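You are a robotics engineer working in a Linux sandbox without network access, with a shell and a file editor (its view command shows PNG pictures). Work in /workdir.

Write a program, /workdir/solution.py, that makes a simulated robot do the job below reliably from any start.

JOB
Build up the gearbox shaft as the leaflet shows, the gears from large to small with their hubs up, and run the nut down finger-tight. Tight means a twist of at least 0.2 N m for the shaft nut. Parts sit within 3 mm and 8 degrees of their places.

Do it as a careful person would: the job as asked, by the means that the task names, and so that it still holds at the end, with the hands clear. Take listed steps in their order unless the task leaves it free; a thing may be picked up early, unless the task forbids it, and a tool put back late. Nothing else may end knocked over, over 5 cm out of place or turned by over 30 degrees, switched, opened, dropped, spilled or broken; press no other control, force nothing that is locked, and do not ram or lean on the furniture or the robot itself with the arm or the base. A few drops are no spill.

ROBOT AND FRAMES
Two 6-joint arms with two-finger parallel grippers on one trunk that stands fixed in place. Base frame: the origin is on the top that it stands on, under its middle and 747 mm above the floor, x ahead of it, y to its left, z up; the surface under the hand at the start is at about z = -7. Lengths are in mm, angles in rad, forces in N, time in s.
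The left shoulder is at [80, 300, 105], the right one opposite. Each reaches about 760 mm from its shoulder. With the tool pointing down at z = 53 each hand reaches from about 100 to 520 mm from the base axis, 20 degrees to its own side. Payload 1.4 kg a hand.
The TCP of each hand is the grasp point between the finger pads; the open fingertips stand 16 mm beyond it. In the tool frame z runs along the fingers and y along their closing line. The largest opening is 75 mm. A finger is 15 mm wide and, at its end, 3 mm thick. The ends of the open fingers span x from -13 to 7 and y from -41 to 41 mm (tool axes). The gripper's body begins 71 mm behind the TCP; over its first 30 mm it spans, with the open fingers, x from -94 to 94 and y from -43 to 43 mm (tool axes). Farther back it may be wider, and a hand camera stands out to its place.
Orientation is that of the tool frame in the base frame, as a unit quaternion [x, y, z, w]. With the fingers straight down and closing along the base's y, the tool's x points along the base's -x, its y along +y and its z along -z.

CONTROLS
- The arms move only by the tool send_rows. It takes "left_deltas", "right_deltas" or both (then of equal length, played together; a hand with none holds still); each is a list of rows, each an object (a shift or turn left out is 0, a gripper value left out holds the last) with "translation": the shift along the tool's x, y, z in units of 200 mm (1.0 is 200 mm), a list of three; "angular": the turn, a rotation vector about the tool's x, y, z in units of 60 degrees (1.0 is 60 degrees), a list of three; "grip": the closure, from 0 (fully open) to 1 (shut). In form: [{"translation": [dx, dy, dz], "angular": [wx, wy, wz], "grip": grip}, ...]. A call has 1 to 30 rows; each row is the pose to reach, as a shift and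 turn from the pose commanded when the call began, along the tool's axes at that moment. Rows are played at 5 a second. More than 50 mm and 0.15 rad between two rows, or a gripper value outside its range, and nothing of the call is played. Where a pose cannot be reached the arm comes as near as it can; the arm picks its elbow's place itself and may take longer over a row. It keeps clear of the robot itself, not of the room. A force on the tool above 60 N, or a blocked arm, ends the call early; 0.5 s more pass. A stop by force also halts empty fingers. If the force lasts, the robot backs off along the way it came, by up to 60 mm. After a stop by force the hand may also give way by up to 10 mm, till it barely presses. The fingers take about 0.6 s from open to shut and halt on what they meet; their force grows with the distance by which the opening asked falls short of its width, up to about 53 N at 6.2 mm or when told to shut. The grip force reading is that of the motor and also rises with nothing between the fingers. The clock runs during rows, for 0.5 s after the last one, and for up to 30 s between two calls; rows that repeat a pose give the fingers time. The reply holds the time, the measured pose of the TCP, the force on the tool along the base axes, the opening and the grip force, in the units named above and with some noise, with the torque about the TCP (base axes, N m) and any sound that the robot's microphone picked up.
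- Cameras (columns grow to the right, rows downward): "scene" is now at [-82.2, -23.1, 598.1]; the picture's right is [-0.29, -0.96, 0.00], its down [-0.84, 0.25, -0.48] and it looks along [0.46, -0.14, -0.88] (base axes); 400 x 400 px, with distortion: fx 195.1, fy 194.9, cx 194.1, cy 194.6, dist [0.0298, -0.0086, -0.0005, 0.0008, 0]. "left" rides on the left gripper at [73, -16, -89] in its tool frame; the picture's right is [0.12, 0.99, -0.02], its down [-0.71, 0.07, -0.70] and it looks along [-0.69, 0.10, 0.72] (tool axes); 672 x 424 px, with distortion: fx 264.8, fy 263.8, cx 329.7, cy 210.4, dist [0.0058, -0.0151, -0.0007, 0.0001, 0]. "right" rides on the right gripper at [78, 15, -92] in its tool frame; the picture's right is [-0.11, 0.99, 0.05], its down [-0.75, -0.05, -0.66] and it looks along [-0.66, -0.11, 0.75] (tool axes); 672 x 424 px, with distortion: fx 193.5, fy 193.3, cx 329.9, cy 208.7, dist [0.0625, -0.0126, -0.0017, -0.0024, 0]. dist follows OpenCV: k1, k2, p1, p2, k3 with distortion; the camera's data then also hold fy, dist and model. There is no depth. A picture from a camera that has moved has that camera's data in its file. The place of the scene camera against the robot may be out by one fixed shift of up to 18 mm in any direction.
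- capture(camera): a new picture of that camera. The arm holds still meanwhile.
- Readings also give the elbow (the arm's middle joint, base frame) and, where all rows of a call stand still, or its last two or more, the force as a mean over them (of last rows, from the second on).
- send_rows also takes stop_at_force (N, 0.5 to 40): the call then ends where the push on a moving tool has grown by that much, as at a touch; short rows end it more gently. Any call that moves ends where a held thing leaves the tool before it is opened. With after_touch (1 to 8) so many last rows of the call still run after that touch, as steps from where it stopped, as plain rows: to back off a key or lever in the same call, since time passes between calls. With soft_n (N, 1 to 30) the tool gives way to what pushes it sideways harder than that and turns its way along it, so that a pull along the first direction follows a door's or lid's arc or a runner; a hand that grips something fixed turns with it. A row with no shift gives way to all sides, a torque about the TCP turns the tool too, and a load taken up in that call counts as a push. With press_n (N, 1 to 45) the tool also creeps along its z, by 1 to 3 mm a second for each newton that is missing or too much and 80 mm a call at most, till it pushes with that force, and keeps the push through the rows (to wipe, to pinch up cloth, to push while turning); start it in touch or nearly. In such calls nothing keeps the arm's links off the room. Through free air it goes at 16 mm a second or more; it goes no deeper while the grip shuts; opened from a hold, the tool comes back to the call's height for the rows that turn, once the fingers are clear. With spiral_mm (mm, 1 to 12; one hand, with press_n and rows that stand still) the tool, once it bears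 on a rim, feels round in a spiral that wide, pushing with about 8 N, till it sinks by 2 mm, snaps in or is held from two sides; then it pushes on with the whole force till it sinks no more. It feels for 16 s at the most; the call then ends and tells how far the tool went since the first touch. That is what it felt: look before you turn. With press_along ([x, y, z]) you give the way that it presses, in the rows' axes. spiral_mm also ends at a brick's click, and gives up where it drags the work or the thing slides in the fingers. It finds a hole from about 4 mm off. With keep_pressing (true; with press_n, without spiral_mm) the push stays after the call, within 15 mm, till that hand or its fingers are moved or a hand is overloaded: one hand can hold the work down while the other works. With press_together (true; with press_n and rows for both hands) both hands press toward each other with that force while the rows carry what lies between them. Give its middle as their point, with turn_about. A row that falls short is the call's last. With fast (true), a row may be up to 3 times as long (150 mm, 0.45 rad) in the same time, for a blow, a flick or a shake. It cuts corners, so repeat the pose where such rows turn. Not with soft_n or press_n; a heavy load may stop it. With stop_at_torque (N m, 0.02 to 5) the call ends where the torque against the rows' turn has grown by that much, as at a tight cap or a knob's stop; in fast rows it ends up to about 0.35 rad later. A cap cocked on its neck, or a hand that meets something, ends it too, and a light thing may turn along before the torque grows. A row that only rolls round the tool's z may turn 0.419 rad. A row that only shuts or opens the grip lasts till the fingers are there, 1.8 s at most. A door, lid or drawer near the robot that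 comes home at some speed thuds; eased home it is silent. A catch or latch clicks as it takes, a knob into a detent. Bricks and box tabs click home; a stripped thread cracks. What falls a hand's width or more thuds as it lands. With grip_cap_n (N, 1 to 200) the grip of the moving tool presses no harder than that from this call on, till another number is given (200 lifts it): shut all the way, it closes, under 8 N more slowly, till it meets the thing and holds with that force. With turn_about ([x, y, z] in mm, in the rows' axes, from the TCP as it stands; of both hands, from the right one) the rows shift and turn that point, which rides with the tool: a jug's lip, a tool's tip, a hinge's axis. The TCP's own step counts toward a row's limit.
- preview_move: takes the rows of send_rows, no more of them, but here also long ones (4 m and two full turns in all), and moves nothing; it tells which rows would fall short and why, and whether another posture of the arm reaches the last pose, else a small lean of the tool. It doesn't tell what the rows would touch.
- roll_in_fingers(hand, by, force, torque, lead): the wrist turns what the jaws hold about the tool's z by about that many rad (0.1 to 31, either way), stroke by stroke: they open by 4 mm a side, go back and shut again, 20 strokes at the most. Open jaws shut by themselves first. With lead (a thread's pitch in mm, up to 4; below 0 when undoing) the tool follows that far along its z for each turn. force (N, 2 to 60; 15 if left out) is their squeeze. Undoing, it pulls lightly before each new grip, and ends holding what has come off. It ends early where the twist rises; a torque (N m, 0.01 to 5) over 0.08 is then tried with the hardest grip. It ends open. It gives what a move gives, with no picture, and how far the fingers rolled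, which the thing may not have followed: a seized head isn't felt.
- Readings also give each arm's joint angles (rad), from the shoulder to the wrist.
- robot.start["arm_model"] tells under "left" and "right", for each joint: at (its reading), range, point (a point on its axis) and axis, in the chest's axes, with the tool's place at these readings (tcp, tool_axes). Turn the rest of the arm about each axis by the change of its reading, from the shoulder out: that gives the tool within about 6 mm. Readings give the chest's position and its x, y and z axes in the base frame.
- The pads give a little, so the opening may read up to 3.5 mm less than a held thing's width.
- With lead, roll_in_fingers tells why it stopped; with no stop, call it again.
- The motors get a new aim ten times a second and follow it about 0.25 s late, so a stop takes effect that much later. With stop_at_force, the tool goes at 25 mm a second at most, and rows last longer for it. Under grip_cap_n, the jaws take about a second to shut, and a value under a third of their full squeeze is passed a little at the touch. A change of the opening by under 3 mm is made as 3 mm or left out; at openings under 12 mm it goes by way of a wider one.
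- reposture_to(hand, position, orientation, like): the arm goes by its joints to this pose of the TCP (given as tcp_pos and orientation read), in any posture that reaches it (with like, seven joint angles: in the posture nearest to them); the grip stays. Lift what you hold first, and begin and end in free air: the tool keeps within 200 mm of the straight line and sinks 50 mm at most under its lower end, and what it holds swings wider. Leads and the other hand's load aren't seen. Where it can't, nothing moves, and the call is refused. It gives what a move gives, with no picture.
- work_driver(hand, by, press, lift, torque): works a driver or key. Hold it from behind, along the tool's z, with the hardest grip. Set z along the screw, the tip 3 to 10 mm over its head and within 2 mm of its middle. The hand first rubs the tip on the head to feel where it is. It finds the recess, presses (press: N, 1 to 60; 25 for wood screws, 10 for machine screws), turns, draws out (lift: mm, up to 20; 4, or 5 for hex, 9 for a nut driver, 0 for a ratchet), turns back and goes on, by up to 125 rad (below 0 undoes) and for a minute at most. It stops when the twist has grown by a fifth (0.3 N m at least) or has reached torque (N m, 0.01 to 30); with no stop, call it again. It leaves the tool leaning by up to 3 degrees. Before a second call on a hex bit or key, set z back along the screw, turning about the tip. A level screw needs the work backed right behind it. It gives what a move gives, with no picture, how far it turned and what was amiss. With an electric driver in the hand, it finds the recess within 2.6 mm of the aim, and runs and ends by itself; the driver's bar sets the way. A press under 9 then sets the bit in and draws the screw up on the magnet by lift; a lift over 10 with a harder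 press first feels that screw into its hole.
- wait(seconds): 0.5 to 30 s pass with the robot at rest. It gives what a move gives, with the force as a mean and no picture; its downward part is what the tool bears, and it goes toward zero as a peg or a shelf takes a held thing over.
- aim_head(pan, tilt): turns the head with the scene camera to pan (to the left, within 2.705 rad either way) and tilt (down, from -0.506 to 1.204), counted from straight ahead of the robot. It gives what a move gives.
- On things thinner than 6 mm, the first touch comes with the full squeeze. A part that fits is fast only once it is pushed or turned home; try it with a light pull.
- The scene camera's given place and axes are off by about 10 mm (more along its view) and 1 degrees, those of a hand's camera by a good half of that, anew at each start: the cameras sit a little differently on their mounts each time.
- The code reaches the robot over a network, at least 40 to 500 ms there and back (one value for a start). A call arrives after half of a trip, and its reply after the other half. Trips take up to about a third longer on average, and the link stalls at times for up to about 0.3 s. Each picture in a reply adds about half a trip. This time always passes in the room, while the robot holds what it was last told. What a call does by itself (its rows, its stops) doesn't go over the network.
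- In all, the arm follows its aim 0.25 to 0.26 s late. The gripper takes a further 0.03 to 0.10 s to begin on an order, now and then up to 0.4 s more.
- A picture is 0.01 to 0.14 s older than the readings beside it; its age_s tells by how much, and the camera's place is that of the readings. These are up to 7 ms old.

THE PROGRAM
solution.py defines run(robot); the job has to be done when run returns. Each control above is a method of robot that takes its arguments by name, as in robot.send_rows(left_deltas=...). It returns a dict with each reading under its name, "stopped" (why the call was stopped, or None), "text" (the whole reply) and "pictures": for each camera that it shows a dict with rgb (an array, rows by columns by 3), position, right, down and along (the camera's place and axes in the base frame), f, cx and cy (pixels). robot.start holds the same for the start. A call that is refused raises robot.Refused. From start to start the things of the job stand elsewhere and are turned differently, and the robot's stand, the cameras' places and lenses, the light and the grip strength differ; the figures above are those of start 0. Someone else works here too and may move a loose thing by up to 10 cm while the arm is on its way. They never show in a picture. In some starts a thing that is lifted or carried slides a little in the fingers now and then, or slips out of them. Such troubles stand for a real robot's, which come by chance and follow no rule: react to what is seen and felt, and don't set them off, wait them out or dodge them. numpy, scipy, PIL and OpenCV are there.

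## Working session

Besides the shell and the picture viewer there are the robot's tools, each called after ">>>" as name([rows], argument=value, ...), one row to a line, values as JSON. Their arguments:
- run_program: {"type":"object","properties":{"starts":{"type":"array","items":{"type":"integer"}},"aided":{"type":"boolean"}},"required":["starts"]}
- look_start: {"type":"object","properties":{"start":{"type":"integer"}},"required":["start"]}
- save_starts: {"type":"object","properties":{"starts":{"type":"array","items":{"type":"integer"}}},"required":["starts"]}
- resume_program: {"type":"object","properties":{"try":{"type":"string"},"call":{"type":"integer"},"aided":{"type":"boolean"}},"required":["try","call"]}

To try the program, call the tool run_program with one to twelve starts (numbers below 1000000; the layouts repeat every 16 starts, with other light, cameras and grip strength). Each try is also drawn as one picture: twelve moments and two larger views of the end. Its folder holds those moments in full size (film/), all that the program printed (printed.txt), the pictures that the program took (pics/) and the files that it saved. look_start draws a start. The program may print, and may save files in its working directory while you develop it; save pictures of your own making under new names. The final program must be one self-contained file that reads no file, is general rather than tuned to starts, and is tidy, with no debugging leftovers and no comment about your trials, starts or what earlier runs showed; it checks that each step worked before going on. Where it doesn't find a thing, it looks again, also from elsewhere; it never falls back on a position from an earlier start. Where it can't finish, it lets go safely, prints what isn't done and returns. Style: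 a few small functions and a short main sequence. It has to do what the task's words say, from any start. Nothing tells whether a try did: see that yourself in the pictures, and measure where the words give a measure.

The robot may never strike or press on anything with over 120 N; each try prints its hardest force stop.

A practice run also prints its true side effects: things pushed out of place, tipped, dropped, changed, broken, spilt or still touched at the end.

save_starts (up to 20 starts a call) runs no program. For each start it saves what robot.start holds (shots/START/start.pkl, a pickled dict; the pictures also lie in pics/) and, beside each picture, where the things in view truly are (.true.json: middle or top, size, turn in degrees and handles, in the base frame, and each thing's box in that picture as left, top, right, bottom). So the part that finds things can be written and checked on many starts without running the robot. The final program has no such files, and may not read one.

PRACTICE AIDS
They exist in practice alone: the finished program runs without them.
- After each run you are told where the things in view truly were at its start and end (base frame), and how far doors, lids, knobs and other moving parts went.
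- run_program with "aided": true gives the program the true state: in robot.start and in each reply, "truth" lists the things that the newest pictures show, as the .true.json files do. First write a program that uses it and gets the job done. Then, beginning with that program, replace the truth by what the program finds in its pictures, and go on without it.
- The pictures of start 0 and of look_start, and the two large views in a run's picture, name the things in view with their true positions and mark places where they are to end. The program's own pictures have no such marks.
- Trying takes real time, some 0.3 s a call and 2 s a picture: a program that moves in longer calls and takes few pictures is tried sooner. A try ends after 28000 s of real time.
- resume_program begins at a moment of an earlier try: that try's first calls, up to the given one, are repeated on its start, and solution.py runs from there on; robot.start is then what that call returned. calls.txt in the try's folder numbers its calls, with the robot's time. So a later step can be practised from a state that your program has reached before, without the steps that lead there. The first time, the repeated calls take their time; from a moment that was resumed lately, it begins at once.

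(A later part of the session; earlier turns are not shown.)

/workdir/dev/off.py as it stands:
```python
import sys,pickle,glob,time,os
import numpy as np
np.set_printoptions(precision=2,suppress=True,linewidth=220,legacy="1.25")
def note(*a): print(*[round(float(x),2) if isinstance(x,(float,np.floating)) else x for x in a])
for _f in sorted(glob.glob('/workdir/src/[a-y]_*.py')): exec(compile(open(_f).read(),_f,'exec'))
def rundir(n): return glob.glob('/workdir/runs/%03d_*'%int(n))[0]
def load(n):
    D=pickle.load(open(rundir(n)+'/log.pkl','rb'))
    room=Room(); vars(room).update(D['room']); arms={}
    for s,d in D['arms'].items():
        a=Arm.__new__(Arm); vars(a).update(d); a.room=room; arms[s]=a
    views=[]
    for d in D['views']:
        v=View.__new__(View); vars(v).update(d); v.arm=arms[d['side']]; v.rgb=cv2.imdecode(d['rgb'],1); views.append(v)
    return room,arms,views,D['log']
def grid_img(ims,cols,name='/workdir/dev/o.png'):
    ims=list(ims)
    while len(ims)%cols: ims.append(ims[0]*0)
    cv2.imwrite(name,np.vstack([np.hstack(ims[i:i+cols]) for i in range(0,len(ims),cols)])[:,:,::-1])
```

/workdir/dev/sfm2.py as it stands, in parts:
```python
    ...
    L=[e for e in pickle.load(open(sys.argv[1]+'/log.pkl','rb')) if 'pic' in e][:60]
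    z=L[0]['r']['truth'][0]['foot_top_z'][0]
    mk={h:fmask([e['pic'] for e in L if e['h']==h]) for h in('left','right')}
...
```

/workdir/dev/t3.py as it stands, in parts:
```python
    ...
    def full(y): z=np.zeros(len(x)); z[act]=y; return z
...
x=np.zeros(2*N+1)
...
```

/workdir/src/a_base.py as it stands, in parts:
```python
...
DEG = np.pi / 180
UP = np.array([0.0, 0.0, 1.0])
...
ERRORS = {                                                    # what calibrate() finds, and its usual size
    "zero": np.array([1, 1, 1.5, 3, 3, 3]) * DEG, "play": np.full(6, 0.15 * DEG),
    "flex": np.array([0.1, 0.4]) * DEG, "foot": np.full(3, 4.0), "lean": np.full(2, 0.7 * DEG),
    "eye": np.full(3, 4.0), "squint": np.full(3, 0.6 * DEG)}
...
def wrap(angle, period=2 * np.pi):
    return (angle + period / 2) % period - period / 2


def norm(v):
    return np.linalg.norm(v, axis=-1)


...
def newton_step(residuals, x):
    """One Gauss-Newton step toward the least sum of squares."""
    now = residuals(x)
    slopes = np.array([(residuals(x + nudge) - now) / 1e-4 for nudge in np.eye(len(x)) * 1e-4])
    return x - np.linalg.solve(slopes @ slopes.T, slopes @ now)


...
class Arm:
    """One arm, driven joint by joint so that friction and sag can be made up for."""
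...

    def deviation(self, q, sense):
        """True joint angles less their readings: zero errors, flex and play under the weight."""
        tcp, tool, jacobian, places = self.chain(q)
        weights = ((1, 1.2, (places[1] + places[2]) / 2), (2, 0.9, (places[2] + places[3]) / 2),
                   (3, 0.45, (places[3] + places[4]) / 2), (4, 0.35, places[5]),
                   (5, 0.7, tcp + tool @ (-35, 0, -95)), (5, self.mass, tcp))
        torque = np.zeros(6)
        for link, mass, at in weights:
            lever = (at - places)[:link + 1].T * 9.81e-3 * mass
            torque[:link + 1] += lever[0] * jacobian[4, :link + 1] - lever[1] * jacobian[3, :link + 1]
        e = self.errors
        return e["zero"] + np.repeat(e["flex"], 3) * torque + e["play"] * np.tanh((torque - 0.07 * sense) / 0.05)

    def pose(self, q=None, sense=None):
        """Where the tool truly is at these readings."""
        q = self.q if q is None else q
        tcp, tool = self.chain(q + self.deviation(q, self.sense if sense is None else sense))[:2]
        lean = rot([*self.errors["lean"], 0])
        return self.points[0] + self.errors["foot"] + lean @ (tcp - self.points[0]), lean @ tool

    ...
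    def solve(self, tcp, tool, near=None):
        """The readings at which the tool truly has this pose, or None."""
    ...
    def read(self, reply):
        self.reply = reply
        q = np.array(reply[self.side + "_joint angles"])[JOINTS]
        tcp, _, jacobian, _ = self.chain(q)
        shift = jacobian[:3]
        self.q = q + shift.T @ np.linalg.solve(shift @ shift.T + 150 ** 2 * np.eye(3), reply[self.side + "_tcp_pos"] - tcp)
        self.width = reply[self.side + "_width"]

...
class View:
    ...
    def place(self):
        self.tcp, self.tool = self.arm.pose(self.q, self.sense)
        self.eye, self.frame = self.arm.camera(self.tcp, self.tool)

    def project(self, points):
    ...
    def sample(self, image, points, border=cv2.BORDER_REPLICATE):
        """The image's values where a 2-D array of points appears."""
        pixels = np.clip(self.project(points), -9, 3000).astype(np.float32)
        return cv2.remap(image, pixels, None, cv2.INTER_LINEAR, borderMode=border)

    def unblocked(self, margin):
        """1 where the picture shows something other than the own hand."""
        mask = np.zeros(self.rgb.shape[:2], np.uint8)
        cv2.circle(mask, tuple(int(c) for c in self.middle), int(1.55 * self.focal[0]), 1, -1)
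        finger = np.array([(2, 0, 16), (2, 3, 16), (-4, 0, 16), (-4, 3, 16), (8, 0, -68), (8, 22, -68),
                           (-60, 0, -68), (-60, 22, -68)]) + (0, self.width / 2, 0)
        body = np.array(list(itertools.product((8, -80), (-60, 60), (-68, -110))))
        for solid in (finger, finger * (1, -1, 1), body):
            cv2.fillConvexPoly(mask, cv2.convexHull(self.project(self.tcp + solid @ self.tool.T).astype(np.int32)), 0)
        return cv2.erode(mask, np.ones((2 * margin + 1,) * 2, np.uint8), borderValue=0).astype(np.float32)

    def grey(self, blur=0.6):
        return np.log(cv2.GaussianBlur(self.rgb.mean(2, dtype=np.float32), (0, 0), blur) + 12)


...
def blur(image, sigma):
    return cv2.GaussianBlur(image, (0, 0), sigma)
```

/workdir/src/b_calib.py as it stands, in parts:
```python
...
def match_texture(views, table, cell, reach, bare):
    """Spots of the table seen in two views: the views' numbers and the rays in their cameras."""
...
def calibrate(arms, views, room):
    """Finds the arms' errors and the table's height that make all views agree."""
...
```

```bash
cd /workdir/dev; python3 t3.py 10 41 "tilt dir gs flex" "tilt gs flex dir" 2>&1 | tail -6; cat >> off.py <<'E'
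def refine_free(views,room,its=2):
    from scipy import sparse
    C0=np.array([v.eye for v in views]); R0=np.array([v.frame for v in views]); n=len(views); x=np.zeros((n,6)); pri=np.tile([.7,.7,.7,.003,.003,.003],n)
    def res(x):
        C=C0+x[:,:3]; R=Rotation.from_rotvec(x[:,3:]).as_matrix()@R0
        s=np.einsum("nkij,nkj->nki",R[pairs],rays); l=(room.table-C[pairs][...,2:])/s[...,2:]; p=(C[pairs]+s*l)[...,:2]
        return (p[:,0]-p[:,1])/l.mean(1),C,R
    for it in range(its):
        pairs,rays=match_texture(views,room.table,1,4,True)
        for loose in (3,1,1):
            r=res(x)[0]; w=np.repeat(.4/np.hypot(.3*loose,norm(r)),2); rows=[];cols=[];vals=[]
            for i in range(n):
                sel=np.where((pairs==i).any(1))[0]
                for k in range(6):
                    y=x.copy(); y[i,k]+=1e-5; d=(res(y)[0][sel]-r[sel])/1e-5
                    rows+=[2*sel,2*sel+1]; cols+=[sel*0+i*6+k]*2; vals+=[d[:,0],d[:,1]]
            rows=np.concatenate(rows); A=sparse.csr_matrix((np.concatenate(vals)*w[rows],(rows,np.concatenate(cols))),shape=(r.size,6*n))
            x-=np.linalg.solve((A.T@A).toarray()+np.diag(1/pri**2),A.T@(w*r.ravel())+x.ravel()/pri**2).reshape(n,6)
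        r,C,R=res(x); print('free',np.median(norm(r)),x.std(0)*[1,1,1,57,57,57])
        for v,c,f in zip(views,C,R): v.eye,v.frame=c,f
def patch(v,c,half,ppm,img=None):
    t=np.arange(-half*ppm,half*ppm)/ppm; X,Y=np.meshgrid(-t,-t,indexing='ij')
    px=v.project(np.stack([X,Y,0*X],-1)+c).astype(np.float32)
    return cv2.remap(v.rgb if img is None else img,px,None,cv2.INTER_CUBIC)
def crop(v,c,half,size):
    # virtual camera looking straight at c, upright
    d=c-v.eye; d/=norm(d); r=np.cross(d,UP); r/=norm(r); dn=np.cross(d,r)
    t=np.linspace(-half,half,size); P=c+t[None,:,None]*r+t[:,None,None]*dn
    return cv2.remap(v.rgb,v.project(P).astype(np.float32),None,cv2.INTER_CUBIC)
E
cat > t.py <<'E'
from off import *
room,arms,views,log=load(10)
refine_free(views,room,1)
pickle.dump([(v.eye,v.frame) for v in views],open('poses10.pkl','wb'))
T={t['name']:t for t in log[-1][2]['truth']}
ims=[]
for n,ks,h in (('large gear',[47,49],50),('brass selector sleeve',[51,52],28),('shaft nut',[57,59],20),('large ball bearing',[73,75],28),('medium splined gear',[77,79],28),('black spacer',[81,83],28),('small ball bearing',[85,87],28),('shaft washer',[89,90],25)):
    for k in ks: ims.append(crop(views[k],np.array(T[n]['centre'])+[0,0,2],h,330))
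for k in (68,99,100,64): ims.append(crop(views[k],np.array([303,6,155.]),28,330))
grid_img(ims,5)
E
python3 t.py
```

```text
tilt dir gs flex [0.52 1.06] -1.08
    shift[-3.47  1.47  0.17] gs[ 0.    0.01 -0.01  0.15  0.23 -0.02] flex[ 0.    0.03 -0.    0.37 -0.16 -0.01]
    shift[ 3.47 -1.47  0.  ] gs[ 0.   -0.    0.01  0.2   0.11 -0.01] flex[ 0.    0.05  0.02  0.16  0.25 -0.  ]
tilt gs flex dir [0.52 1.06] -1.08
    shift[-3.47  1.47  0.17] flex[ 0.    0.03 -0.    0.37 -0.16 -0.01] dir[-0.15  0.02  0.01  0.01 -0.1  -0.08]
    shift[ 3.47 -1.47  0.  ] flex[ 0.    0.05  0.02  0.16  0.25 -0.  ] dir[-0.16 -0.04 -0.03 -0.03 -0.1  -0.05]
free 0.2595538987607475 [0.31 0.37 0.32 0.06 0.07 0.06]
```

View /workdir/dev/o.png

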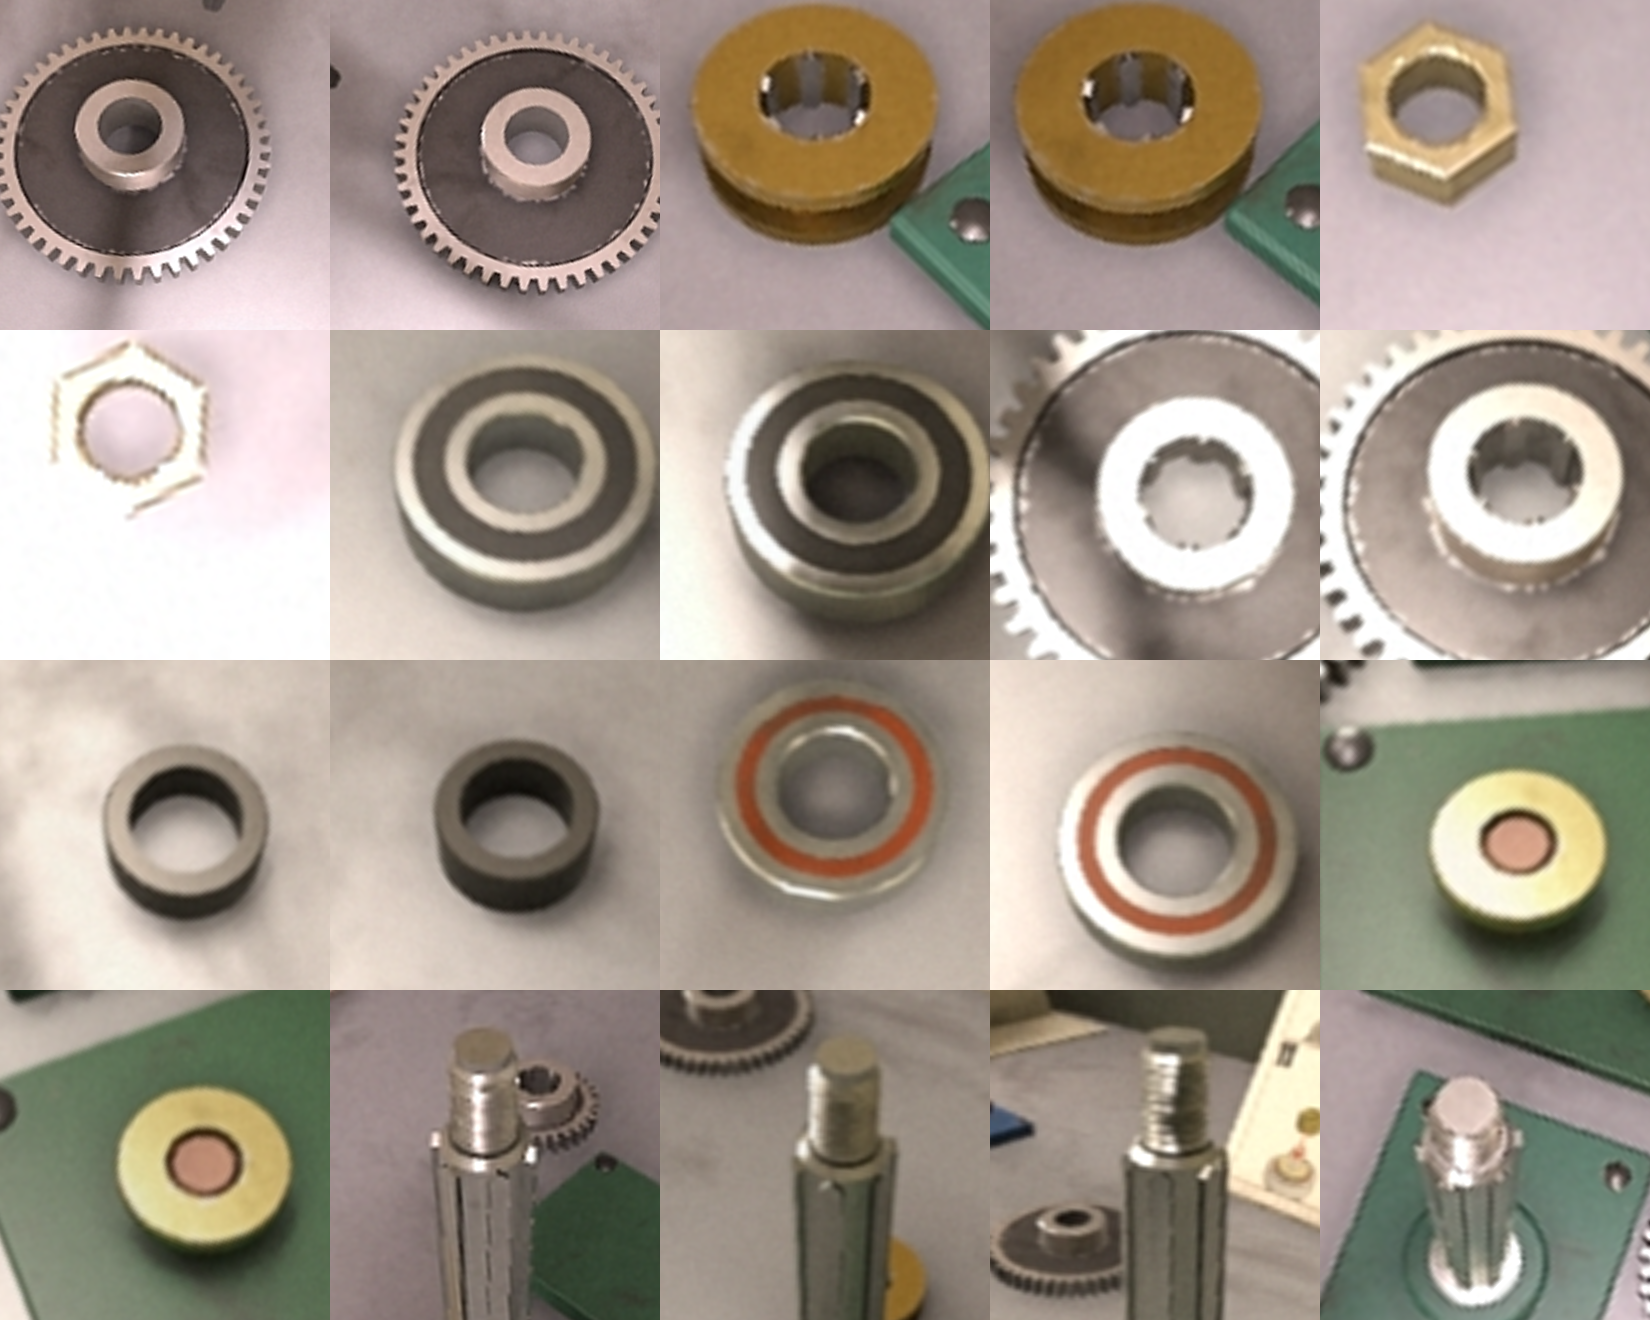

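```bash
cd /workdir/dev; cat > t.py <<'E'
from off import *
from scipy.optimize import minimize
room,arms,views,log=load(10)
for v,(e,f) in zip(views,pickle.load(open('poses10.pkl','rb'))): v.eye,v.frame=e,f; v.L=np.log(v.rgb.astype(np.float32)+12); v.M=v.unblocked(3)
T={t['name']:t for t in log[-1][2]['truth']}
A=np.arange(96)*np.pi/48; U=np.stack([np.cos(A),np.sin(A),0*A],-1)
def prof(vs,c,z,rs):
    P=np.r_[c,z]+rs[:,None,None]*U; S=0;W=0
    for v in vs:
        g=np.gradient(v.sample(v.L,P),axis=0)/(rs[1]-rs[0]); m=v.sample(v.M,P,0)[...,None]; S=S+(np.tanh(g/.3)*m).sum(1); W=W+m.sum(1)
    return S/W
ims=[]; C={}
items=[(n,np.array(t['centre'][:2]),t['foot_top_z'][1]+2.,t['size'][1]/2) for n,t in T.items() if t['centre'][1]<350 and 'plain' not in n and 'leaf' not in n]
for n,c,top,R in items:
    vs=[v for v in views if v.sample(v.M,np.r_[c,top][None,None],0)[0,0]>.5]; vs=sorted(vs,key=lambda v:norm(v.eye-np.r_[c,top]))[:9]
    rs=np.arange(4,min(R+2,25),.2)
    f=lambda p:-(prof(vs,p[:2],p[2],rs)**2).sum()
    p=min(([c[0]+a,c[1]+b,top] for a in range(-6,7) for b in range(-6,7)),key=f)
    p=minimize(f,p,method='Nelder-Mead',options=dict(initial_simplex=np.vstack([p,p+np.eye(3)*.6]),xatol=.02)).x; C[n]=p
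    rs=np.arange(4,R+3,.1); zs=np.arange(p[2]-22,p[2]+3,.25)
    G=np.array([prof(vs,p[:2],z,rs) for z in zs]); M=norm(G)
    pk=np.argwhere((M==ndimage.maximum_filter(M,(17,9)))&(M>.25*M.max()))
    print(n,p-[*c,room.table],T[n]['yaw'],' '.join(f'({rs[j]:.1f},{zs[i]-room.table:.1f}:{M[i,j]*np.sign(G[i,j].sum()):+.2f})' for i,j in sorted(pk,key=lambda k:k[1])))
    if n in('medium splined gear','brass selector sleeve','small gear','shaft nut'):
        ims.append(np.mean([patch(v,p,14,14) for v in vs[:6]],0).astype(np.uint8))
vs=[views[k] for k in [*range(61,73),*range(92,104)]]
rs=np.arange(3,6.5,.2); f=lambda p:-(prof(vs,p[:2],p[2],rs)**2).sum()
def g(p,r=4.9):
    P=p+np.array([r-.3,r+.3])[:,None,None]*U
    return -sum(np.tanh(norm(np.diff(v.sample(v.L,P),axis=0))/.3).mean() for v in vs)
p=min((np.array([303.+a,6+b,z]) for a in range(-5,6) for b in range(-5,6) for z in range(170,186)),key=g)
p=np.r_[p,4.9]; p=minimize(lambda p:g(p[:3],p[3]),p,method='Nelder-Mead',options=dict(initial_simplex=np.vstack([p,p+np.eye(4)*.6]),xatol=.02)).x; print('tip',p,room.table); C['tip']=p[:3]
pickle.dump(C,open('cent10.pkl','wb'))
for k in (69,100,98,102):
    v=views[k]; d=(p[:3]-v.eye)*[1,1,0]; d/=norm(d); r=np.cross(d,UP); t=np.arange(-196,196)/14
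    im=cv2.remap(v.rgb,v.project(p[:3]+t[None,:,None]*r-(t[:,None,None]+12)*UP).astype(np.float32),None,cv2.INTER_CUBIC)
    im[28::28,::28]=(255,0,0); im[29::28,::28]=(255,0,0); ims.append(im)
for dz in (18,):ims.append(np.mean([patch(views[k],p[:3]-UP*dz,14,14) for k in (61,62,63,64,92,93,94,95)],0).astype(np.uint8))
for k in (66,99):
    v=views[k]; d=(p[:3]-v.eye)*[1,1,0]; d/=norm(d); r=np.cross(d,UP); t=np.arange(-196,196)/2
    im=cv2.remap(v.rgb,v.project(p[:3]*[1,1,0]+t[None,:,None]*r/2-(t[:,None,None]-92)*UP).astype(np.float32),None,cv2.INTER_CUBIC); im[380::-20,::8]=(255,0,0); ims.append(im)
vs=[v for v in views if v.sample(v.M,np.r_[p[:2],20][None,None],0)[0,0]>.5 and norm(v.eye-np.r_[p[:2],20])<260]
rs=np.arange(8,26,.1); zs=np.arange(4,40,.25); G=np.array([prof(vs,p[:2],z,rs) for z in zs]); M=norm(G)
print('base',' '.join(f'({rs[j]:.1f},{zs[i]-room.table:.1f}:{M[i,j]*np.sign(G[i,j].sum()):+.2f})' for i,j in np.argwhere((M==ndimage.maximum_filter(M,(17,9)))&(M>.2*M.max()))))
ims.append(np.median([patch(v,np.r_[p[:2],8],70,2.8) for v in vs],0).astype(np.uint8))
grid_img(ims,4)
E
python3 t.py
```

```text
large ball bearing [ 5.92 -0.55 12.85] -84.0 (9.8,12.1:+1.41) (13.5,13.1:-1.63) (18.6,13.1:+1.62) (21.9,12.1:-0.87)
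large gear [11.45 -7.27 18.53] -47.0 (9.5,18.8:+1.60) (16.1,18.3:-1.51) (16.9,6.8:-0.66) (34.9,6.5:+0.63) (36.7,8.3:+1.54) (40.1,8.3:-0.64) (43.2,-0.5:+0.45)
medium splined gear [ 6.09 -2.97 18.58] -143.0 (9.4,18.8:+1.39) (15.9,18.6:-1.49) (17.1,7.3:-0.51) (29.0,6.8:+0.55) (31.0,8.1:+1.57) (34.6,8.6:-0.68)
brass selector sleeve [ 8.25 -5.13 15.18] -5.0 (4.3,6.4:-0.25) (5.1,5.4:-0.25) (6.5,5.9:-0.26) (7.3,14.9:-0.27) (7.9,10.4:-0.28) (8.1,2.9:-0.34) (9.4,15.2:+0.95) (9.5,0.4:-0.31) (10.6,15.2:-0.47) (19.9,9.9:-0.41) (19.9,15.4:+0.62) (20.9,0.4:+0.66) (21.4,14.2:+0.45) (21.5,5.4:+0.53) (22.7,11.4:+0.48)
small gear [ 3.4  -5.85 18.97] 125.0 (9.0,19.5:+1.41) (16.1,18.7:-0.89) (16.7,8.0:-0.48) (16.9,11.2:-0.48) (19.6,9.0:+1.05) (23.4,8.5:-0.46) (26.6,1.7:+0.46)
black spacer [ 2.9  -2.28 10.28] 64.0 (7.6,5.8:-0.81) (7.8,-1.7:-0.44) (9.2,1.8:-0.89) (10.0,11.5:+0.68) (12.9,10.3:-0.53) (14.0,2.3:+1.03) (14.1,11.3:+1.05)
small ball bearing [ 0.91 -5.42 10.88] 76.0 (9.7,10.1:+1.31) (13.4,11.4:-1.37) (16.3,11.4:+1.36) (19.7,10.1:-0.83)
shaft washer [ 4.62 -4.25 21.37] -90.0 (4.5,21.4:-1.56) (5.9,21.6:+1.54) (13.2,21.4:-1.55)
shaft nut [ 7.99 -2.76  9.78] 158.0 (5.8,0.5:-0.35) (6.1,10.0:+1.39) (8.8,8.8:-0.66) (9.2,-0.7:+0.41) (10.2,1.5:+0.42) (11.1,3.3:+0.38)
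tip [306.7    4.23 173.35   4.78] 0.15406367078422445
base (20.6,7.1:+0.53) (20.9,22.3:-0.58) (12.9,27.6:-0.92) (9.3,28.8:+0.53)
```

View /workdir/dev/o.png

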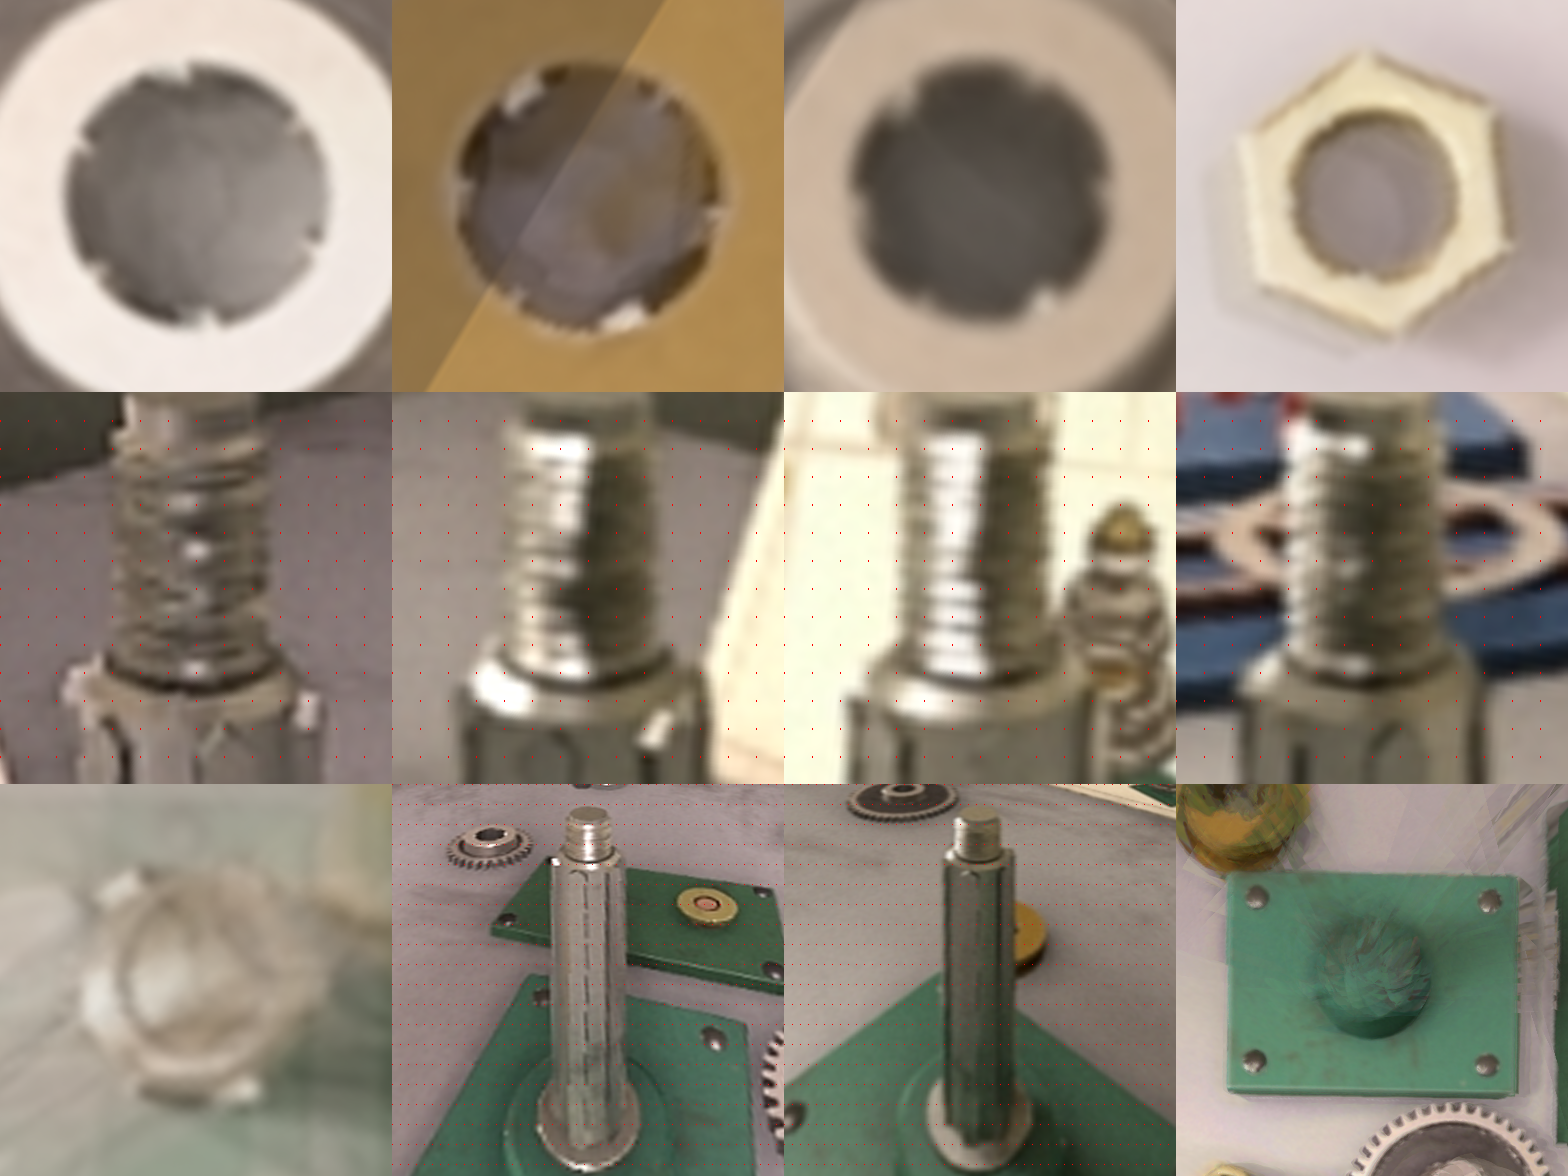

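```bash
cd /workdir/dev; cat > t.py <<'E'
from off import *
room,arms,views,log=load(10)
ims=[]
for k,s in ((43,1),(46,-1),(43,-1),(46,1)):
    v=views[k]; Z,X=np.meshgrid(np.arange(-80,24,.2),np.arange(-50,20,.2),indexing='ij')
    im=v.sample(v.rgb,v.tcp+np.stack([X,0*X+s*v.width/2,Z],-1)@v.tool.T); im=(255*(im/255.)**.6).astype(np.uint8)
    for a in (0,1):
        im[a::50,::50]=im[a::50,1::50]=(255,0,0)
    im[400,::3]=im[::3,250]=(0,255,0); ims.append(im)
grid_img(ims,4)
vs=views[:41]+views[61:73]+views[92:]; A=list(arms.values())
pairs,rays=match_texture(vs,room.table,1,5,True)
import re
src=open('../src/a_base.py').read(); dev=src[src.index('    def deviation'):src.index('    def pose(')]
import textwrap
def misses(x):
    values = iter(x)
    for arm in A: arm.errors = {name: size * [next(values) for _ in size] for name, size in ERRORS.items()}
    room.table = 15 * next(values) - 5
    for view in vs: view.place()
    eyes = np.array([view.eye for view in vs])[pairs]
    sights = np.einsum("nkij,nkj->nki", np.array([view.frame for view in vs])[pairs], rays)
    lengths = (room.table - eyes[..., 2:]) / sights[..., 2:]
    spots = (eyes + sights * lengths)[..., :2]
    return (spots[:, 0] - spots[:, 1]) / lengths.mean(1)
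x0=np.r_[np.concatenate([a.errors[n]/s for a in A for n,s in ERRORS.items()]),(room.table+5)/15]
for c,w,com in ((.07,.05,-35),(.03,.02,-35),(.15,.1,-35),(.25,.2,-35),(.07,.1,-35),(.07,.05,-50),(.07,.05,-20)):
    d={}; exec(textwrap.dedent(dev).replace('0.07 * sense) / 0.05',f'{c} * sense) / {w}').replace('-35',str(com)),globals(),d); Arm.deviation=d['deviation']; x=x0
    for l in (2,1,1):
        wt=.3/np.hypot(.5*l,norm(misses(x)))[:,None]; x=newton_step(lambda y:np.r_[(misses(y)*wt).ravel(),y],x)
    e=norm(misses(x)); print(c,w,com,np.percentile(e,[50,90]),A[0].errors['play']/DEG,A[1].errors['play']/DEG)
print(np.array([np.median(e[(pairs==i).any(1)]) for i in range(41)]))
print([int((np.sign(vs[i].q-vs[i-1].q)!=vs[i].sense).sum()) for i in range(41)])
E
python3 t.py
```

```text
0.07 0.05 -35 [0.8  1.64] [ 0.17 -0.   -0.01  0.08  0.16  0.06] [ 0.16 -0.    0.01  0.15  0.14  0.07]
0.03 0.02 -35 [0.89 1.89] [ 0.16  0.   -0.01  0.08  0.14  0.08] [ 0.14 -0.    0.01  0.16  0.09  0.05]
0.15 0.1 -35 [0.71 1.53] [ 0.18 -0.   -0.01  0.06  0.15  0.05] [0.18 0.   0.01 0.14 0.16 0.07]
0.25 0.2 -35 [0.74 1.58] [ 0.19 -0.   -0.01  0.03  0.14  0.05] [0.19 0.   0.   0.11 0.15 0.07]
0.07 0.1 -35 [0.74 1.52] [ 0.25 -0.   -0.01  0.1   0.2   0.08] [ 0.24 -0.    0.01  0.17  0.18  0.1 ]
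0.07 0.05 -50 [0.75 1.61] [ 0.18 -0.   -0.01  0.16  0.13  0.07] [0.17 0.   0.01 0.18 0.14 0.06]
0.07 0.05 -20 [0.92 1.85] [ 0.17  0.   -0.01  0.06  0.14  0.07] [ 0.15 -0.    0.01  0.14  0.1   0.06]
[0.79 0.87 0.67 1.64 0.77 1.33 0.85 0.84 1.64 0.73 0.87 0.73 1.1  1.74 1.12 0.99 0.88 0.75 0.94 0.74 0.71 0.63 1.48 1.34 0.68 1.1  0.84 0.94 1.18 0.97 0.92 1.13 0.89 0.88 0.94 0.79 0.78 1.28 0.73 1.37 0.77]
[4, 0, 0, 0, 0, 0, 0, 0, 0, 0, 0, 0, 0, 0, 0, 0, 0, 0, 1, 0, 0, 0, 0, 0, 0, 0, 0, 0, 0, 0, 0, 0, 0, 1, 0, 0, 0, 0, 0, 2, 1]
```

View /workdir/dev/o.png

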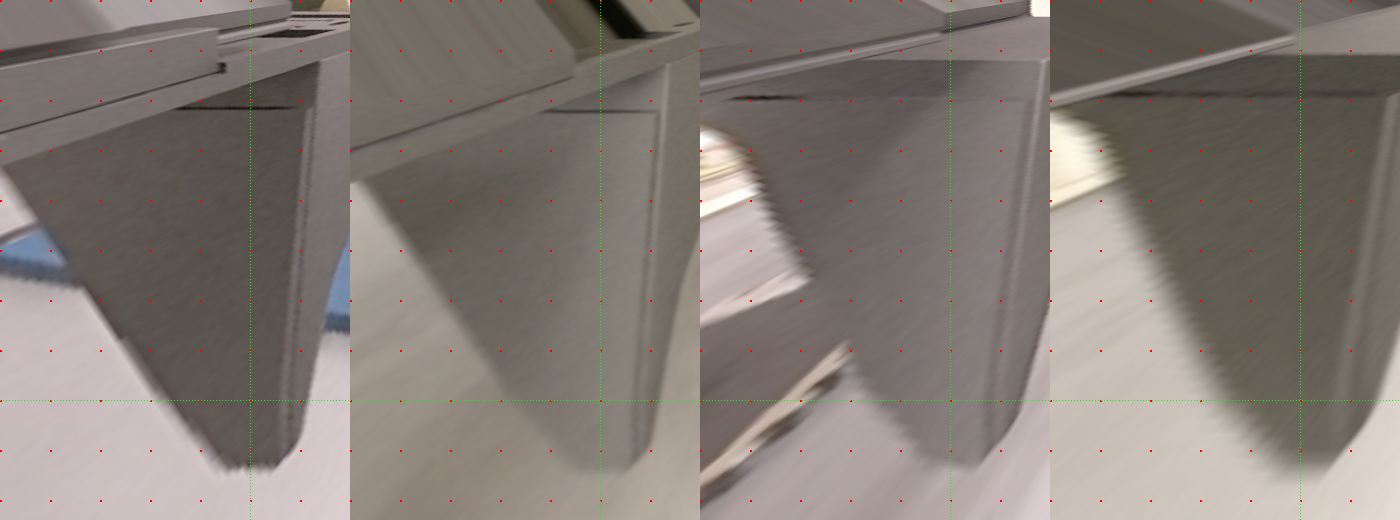

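```bash
cd /workdir/dev; python3 - <<'E'
s=open('t.py').read()
s=s[s.index('vs=views[:41]'):s.index('x0=np.r_')]
open('t4.py','w').write("from off import *\nroom,arms,views,log=load(10)\n"+s+'''
ERRORS['drag']=np.full(6,.15*DEG)
for a in A: a.errors['drag']=np.zeros(6)
x0=np.r_[np.concatenate([a.errors[n]/s for a in A for n,s in ERRORS.items()]),(room.table+5)/15]
for w,com in ((.08,-35),(.03,-35),(.08,-44),(.03,-44),(.15,-44),(.08,-55),(.03,-55)):
    d={}; exec(textwrap.dedent(dev).replace('np.tanh((torque - 0.07 * sense) / 0.05)',f'np.tanh(torque/{w})-e["drag"]*sense').replace('-35',str(com)),globals(),d); Arm.deviation=d['deviation']; x=x0
    for l in (2,1,1):
        wt=.3/np.hypot(.5*l,norm(misses(x)))[:,None]; x=newton_step(lambda y:np.r_[(misses(y)*wt).ravel(),y],x)
    e=norm(misses(x)); print(w,com,np.percentile(e,[50,90]),*[a.errors[k]/DEG for k in ('play','drag','flex') for a in A])
''')
E
python3 t4.py
```

```text
0.08 -35 [0.61 1.21] [ 0.    0.   -0.01  0.17  0.13  0.16] [ 0.   -0.    0.    0.16  0.11 -0.07] [ 0.16  0.01  0.01 -0.    0.09  0.06] [0.15 0.03 0.03 0.03 0.1  0.07] [0.04 0.2 ] [0.05 0.26]
0.03 -35 [0.63 1.24] [ 0.    0.   -0.01  0.16  0.1   0.09] [ 0.    0.    0.    0.14  0.08 -0.03] [ 0.16  0.    0.01 -0.01  0.09  0.05] [0.15 0.03 0.02 0.03 0.11 0.07] [0.04 0.22] [0.05 0.28]
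0.08 -44 [0.64 1.26] [ 0.    0.   -0.01  0.17  0.11 -0.  ] [0.   0.   0.   0.14 0.11 0.  ] [0.16 0.01 0.02 0.   0.09 0.06] [0.15 0.03 0.02 0.03 0.1  0.06] [0.04 0.23] [0.05 0.3 ]
0.03 -44 [0.67 1.33] [ 0.   -0.   -0.01  0.11  0.09 -0.01] [0.   0.   0.   0.12 0.08 0.  ] [0.15 0.01 0.02 0.01 0.09 0.05] [0.16 0.03 0.02 0.03 0.1  0.07] [0.04 0.24] [0.04 0.3 ]
0.15 -44 [0.63 1.26] [ 0.    0.   -0.01  0.21  0.15 -0.  ] [0.   0.   0.   0.16 0.14 0.  ] [0.16 0.02 0.02 0.   0.09 0.06] [0.15 0.04 0.03 0.03 0.09 0.06] [0.04 0.18] [0.05 0.28]
0.08 -55 [0.69 1.38] [ 0.    0.   -0.01  0.14  0.08 -0.16] [ 0.    0.    0.    0.12  0.08 -0.03] [0.16 0.02 0.02 0.02 0.09 0.05] [0.15 0.03 0.02 0.03 0.09 0.05] [0.04 0.19] [0.04 0.31]
0.03 -55 [0.7 1.4] [ 0.    0.   -0.01  0.12  0.07 -0.08] [ 0.    0.    0.    0.12  0.05 -0.02] [0.16 0.02 0.02 0.02 0.09 0.05] [0.15 0.03 0.02 0.03 0.09 0.05] [0.04 0.18] [0.04 0.3 ]
```

```bash
cd /workdir && python3 - <<'E'
f='src/a_base.py'; s=open(f).read()
s=s.replace('''e["play"] * np.tanh((torque - 0.07 * sense) / 0.05)''','''e["play"] * np.tanh(torque / 0.08) - e["drag"] * sense''')
s=s.replace('''"play": np.full(6, 0.15 * DEG),''','''"play": np.full(1, 0.2 * DEG), "drag": np.full(6, 0.15 * DEG),''')
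open(f,'w').write(s)
E
cat > src/c_parts.py <<'E'
# ---------------------------------------------------------------- parts and their outlines

class Part:
    """A ring-shaped part. Bodies are (bore, radius, top), edges (radius, height), all from its underside."""

    scale = 1.0     # of the whole kit, measured on the shaft

    def __init__(self, name, bodies, marks=(), mass=0.03, splined=False, hexagon=False):
        self.name, self.mass, self.splined, self.hexagon = name, mass, splined, hexagon
        self.shape, self.marks = np.array(bodies, float), np.array(marks, float).reshape(-1, 2)
        self.place, self.spin = None, 0.0

    bodies = property(lambda self: self.shape * Part.scale)
    bore = property(lambda self: self.bodies[0, 0])
    radius = property(lambda self: self.bodies[:, 1].max())
    hub = property(lambda self: self.bodies[0, 1])
    height = property(lambda self: self.bodies[0, 2])

    def edges(self):
        tops = [(self.bore, self.height), *self.bodies[:, 1:]]
        return np.array([*tops, *self.marks * Part.scale, (self.bore, 0), (self.radius, 0)])

    def stretch(self, angles):
        """The outline's distance from the axis at these angles, relative to the radius."""
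        return 1 / np.cos(wrap(angles, 60 * DEG)) if self.hexagon else np.ones_like(angles)

    def hides(self, points, eye):
        """Which points (in the part's frame) the part itself hides from the eye."""
        toward = (eye - points) / norm(eye - points)[..., None]
        ray = points[..., None, :] + toward[..., None, :] * np.arange(1.0, 50.0)[:, None]
        out, up = norm(ray[..., :2]), ray[..., 2]
        wide = out / self.stretch(np.arctan2(ray[..., 1], ray[..., 0]))
        return np.any([(out > bore + 0.2) & (wide < radius - 0.2) & (up > 0.2) & (up < top - 0.2)
                       for bore, radius, top in self.bodies], axis=(0, -1))


def gear(name, root, mass, splined):
    return Part(name, [(9.4, 16.0, 18.8), (9.4, root, 8.4)], [(root - 3.5, 8.4)], mass, splined)


def kit():
    """The parts in the order of the leaflet."""
    return [Part("large bearing", [(9.6, 22.0, 12.9)], [(13.5, 13.0), (18.6, 13.0)], 0.10),
            gear("large gear", 40.2, 0.30, False),
            gear("medium splined gear", 34.5, 0.24, True),
            Part("brass sleeve", [(9.4, 20.8, 15.1)], mass=0.10, splined=True),
            gear("medium plain gear", 28.8, 0.18, False),
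            gear("small gear", 23.1, 0.13, True),
            Part("black spacer", [(9.5, 13.7, 13.1)]),
            Part("small bearing", [(9.6, 19.8, 11.1)], [(13.4, 11.2), (16.3, 11.2)], 0.07),
            Part("washer", [(6.0, 13.2, 3.8)], mass=0.01),
            Part("nut", [(6.0, 8.9, 10.3)], mass=0.01, hexagon=True)]


AROUND = (np.arange(72) + 0.5) * 5 * DEG
SPOKES = np.stack([np.cos(AROUND), np.sin(AROUND), 0 * AROUND], -1)


def frames_of(poses):
    """Axes for poses given as x, y, z, two tilts and the spin."""
    return (Rotation.from_rotvec(poses[..., 3:] * (1, 1, 0)) * Rotation.from_rotvec(poses[..., 3:] * UP)).as_matrix()


class Outline:
    """Tells how well a part's edges lie on the edges in a view, for poses near a guess."""

    def __init__(self, view, part, guess, width):
        edges = part.edges()
        radii = edges[:, :1] * np.where(edges[:, :1] > part.bore + 0.1, part.stretch(AROUND), 1)
        points = radii[..., None] * SPOKES + edges[:, 1, None, None] * UP
        frame = frames_of(guess)
        world = guess[:3] + points @ frame.T
        along = np.roll(view.project(world), 1, 1) - np.roll(view.project(world), -1, 1)
        length = norm(along)
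        self.view, self.points = view, points
        self.across = (along[..., ::-1] * (1, -1) / length[..., None] * width).astype(np.float32)
        self.image = view.colours(max(0.4, 0.7 * width))
        seen = view.sample(view.unblocked(1), world, cv2.BORDER_CONSTANT) > 0.5
        seen &= ~part.hides(points, (view.eye - guess[:3]) @ frame)
        self.weights = seen * length / length.mean(1, keepdims=True) * np.where(edges[:, 1:] > 0, 1.0, 0.5)

    def __call__(self, poses):
        world = poses[:, None, :3] + self.points.reshape(-1, 3) @ frames_of(poses).transpose(0, 2, 1)
        pixels, across = self.view.project(world).astype(np.float32), self.across.reshape(-1, 2)
        inner, outer = (cv2.remap(self.image, pixels + s * across, None, cv2.INTER_LINEAR,
                                  borderMode=cv2.BORDER_REPLICATE) for s in (1, -1))
        steps = inner - outer
        steps *= (self.weights.ravel() / np.sqrt(norm(steps) + 0.05))[..., None]
        return norm(steps.reshape(len(poses), -1, 6, 3).sum(2)).sum(1)


def climb(score, start, steps, rounds):
    """The best parameters near a start, by shrinking clouds of trials."""
    rng, best = np.random.default_rng(0), np.array(start, float)
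    for size in np.geomspace(1, 0.2, rounds):
        trials = best + rng.normal(size=(120, len(best))) * steps * size * rng.uniform(0.2, 1, (120, 1))
        trials[0] = best
        order = np.argsort(-score(trials))
        finals = np.array([trials[order[0]], trials[order[:5]].mean(0)])
        best = finals[score(finals).argmax()]
    return best


def fit(part, views, guess, doubt, widths=(2.0, 0.8), basis=np.eye(6)):
    """The part's pose that best fits the views, and the mean edge contrast there.

    `doubt` is how far the guess may be out along each column of `basis`."""
    guess, doubt, offset = np.array(guess, float), np.array(doubt, float), np.zeros(6)
    for width in widths:
        outlines = [Outline(view, part, guess + basis @ offset, width) for view in views]
        total = sum(outline.weights.sum() for outline in outlines) + 10

        def contrast(offsets):
            return sum(outline(guess + offsets @ basis.T) for outline in outlines) / total

        steps = doubt if width == widths[0] else np.minimum(doubt, [1, 1, 1, 0.03, 0.03, 0.06])
        offset = climb(lambda x: contrast(x) * (1 - 0.01 * ((x / (doubt + 1e-9)) ** 2).sum(1)), offset, steps, 8)
    return guess + basis @ offset, contrast(offset[None])[0]


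E
python3 - <<'E'
f='/workdir/src/a_base.py'; s=open(f).read()
s=s.replace('''    def grey(self''','''    def colours(self, sigma):
        """Brightness and two hues, on a log scale."""
        mix = np.array([[0.4, 1.0, 0.6], [0.4, -1.0, 0.6], [0.2, 0.0, -1.2]], np.float32)
        return np.log(blur(self.rgb.astype(np.float32), sigma) + 25) @ mix

    def grey(self''')
s=s.replace('''np.array([(2, 0, 16), (2, 3, 16), (-4, 0, 16), (-4, 3, 16), (8, 0, -68), (8, 22, -68),
                           (-60, 0, -68), (-60, 22, -68)])''','''np.array([(5, 0, 15), (5, 3, 15), (-5, 0, 15), (-5, 3, 15), (13, 0, -68), (13, 20, -68),
                           (-56, 0, -68), (-56, 20, -68)])''')
open(f,'w').write(s)
E
cat >> dev/off.py <<'E'
def draw(v,part,pose,half=30,size=330):
    c=pose[:3]+UP*part.height/2; im=crop(v,c,half,size).copy()
    o=Outline(v,part,pose,1); W=(pose[:3]+o.points@frames_of(pose).T)[o.weights>0]
    return mark(im,v,c,half,W)
def mark(im,v,c,half,W,col=(0,255,0)):
    size=len(im); d=c-v.eye; D=norm(d); d=d/D; r=np.cross(d,UP); r/=norm(r); dn=np.cross(d,r); W=W-v.eye
    for p in (np.c_[W@r,W@dn]/(W@d)[:,None]*D/half+1)*(size-1)/2: cv2.circle(im,tuple(np.round(p).astype(int).tolist()),1,col,-1)
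    return im
def label(im,t):
    im=np.ascontiguousarray(im); cv2.putText(im,str(t),(3,14),0,0.45,(255,255,0),1); return im
E
cd dev; cat > t.py <<'E'
from off import *
room,arms,views,log=load(10)
A=list(arms.values())
for a in A: a.errors={n:0*s for n,s in ERRORS.items()}
room.table=-5
for v in views: v.place()
calibrate(A,views[:41]+views[61:73]+views[92:],room)
for v in views: v.place()
C=pickle.load(open('cent10.pkl','rb')); C['medium plain gear']=np.array([286,188,19.])
names=['large ball bearing','large gear','medium splined gear','brass selector sleeve','medium plain gear','small gear','black spacer','small ball bearing','shaft washer','shaft nut']
P=[];ims=[]
for part,n in zip(kit(),names):
    c=np.r_[C[n][:2],room.table+(17.8 if 'washer' in n else 0)]
    vs=sorted([v for v in (views[:41] if 'plain' in n else views) if v.sample(v.unblocked(10),c[None,None],0)[0,0]>.5],key=lambda v:norm(v.eye-c))[:5]
    t=time.time(); p,s=fit(part,vs,np.r_[c,0,0,0],[3,3,1,0,0,.5*part.hexagon]); print(n,p,s,time.time()-t); P.append(p.round(3).tolist()); ims.append(draw(vs[0],part,p,part.radius+8,250))
U=SPOKES; vs=[views[k] for k in [*range(61,73),*range(92,104)]]
g=lambda ps:np.array([sum(np.tanh(norm(np.diff(v.sample(v.L,p+np.array([4.5,5.1])[:,None,None]*U),axis=0))/.3).mean() for v in vs) for p in ps])
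for v in vs: v.L=v.colours(.4)
tip=climb(g,C['tip']+[0,0,room.table],np.ones(3),8); print(tip)
open('cal2.py','w').write(f"CAL={ {s:{k:v.tolist() for k,v in a.errors.items()} for s,a in arms.items()} }\nTABLE={room.table}\nPLACES={P}\nTIP=np.array({tip.tolist()})\nNAMES={names}\n")
grid_img(ims,5)
E
python3 t.py
```

```text
calib 6026 1.74 -1.09
calib 7730 1.24 -0.78
calib 7988 0.64 -1.11
calib 7715 0.62 -1.14
large ball bearing [122.73 -35.57  -0.93   0.     0.     0.  ] 0.5027429253658146 0.38007044792175293
large gear [442.41 210.33  -1.35   0.     0.     0.  ] 0.5156741222139363 0.3930785655975342
medium splined gear [224.66 -23.78  -1.3    0.     0.     0.  ] 0.45024495077436494 0.3630685806274414
brass selector sleeve [368.51  51.78  -0.89   0.     0.     0.  ] 0.49446007888695837 0.25859570503234863
medium plain gear [285.73 188.15  -1.25   0.     0.     0.  ] 0.3069994702428295 0.36830759048461914
small gear [ 411.2  -143.12   -0.94    0.      0.      0.  ] 0.4078026810003381 0.37450504302978516
black spacer [ 216.75 -208.12   -1.38    0.      0.      0.  ] 0.4359165617156406 0.25720739364624023
small ball bearing [ 371.75 -290.15   -1.41    0.      0.      0.  ] 0.45250020991960643 0.3889038562774658
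shaft washer [ 279.53 -100.07   16.36    0.      0.      0.  ] 0.5644783793668011 0.27043795585632324
shaft nut [231.39  56.5   -1.86   0.     0.    -0.37] 0.38217088286631584 0.2679007053375244
[306.55   4.23 172.07]
```

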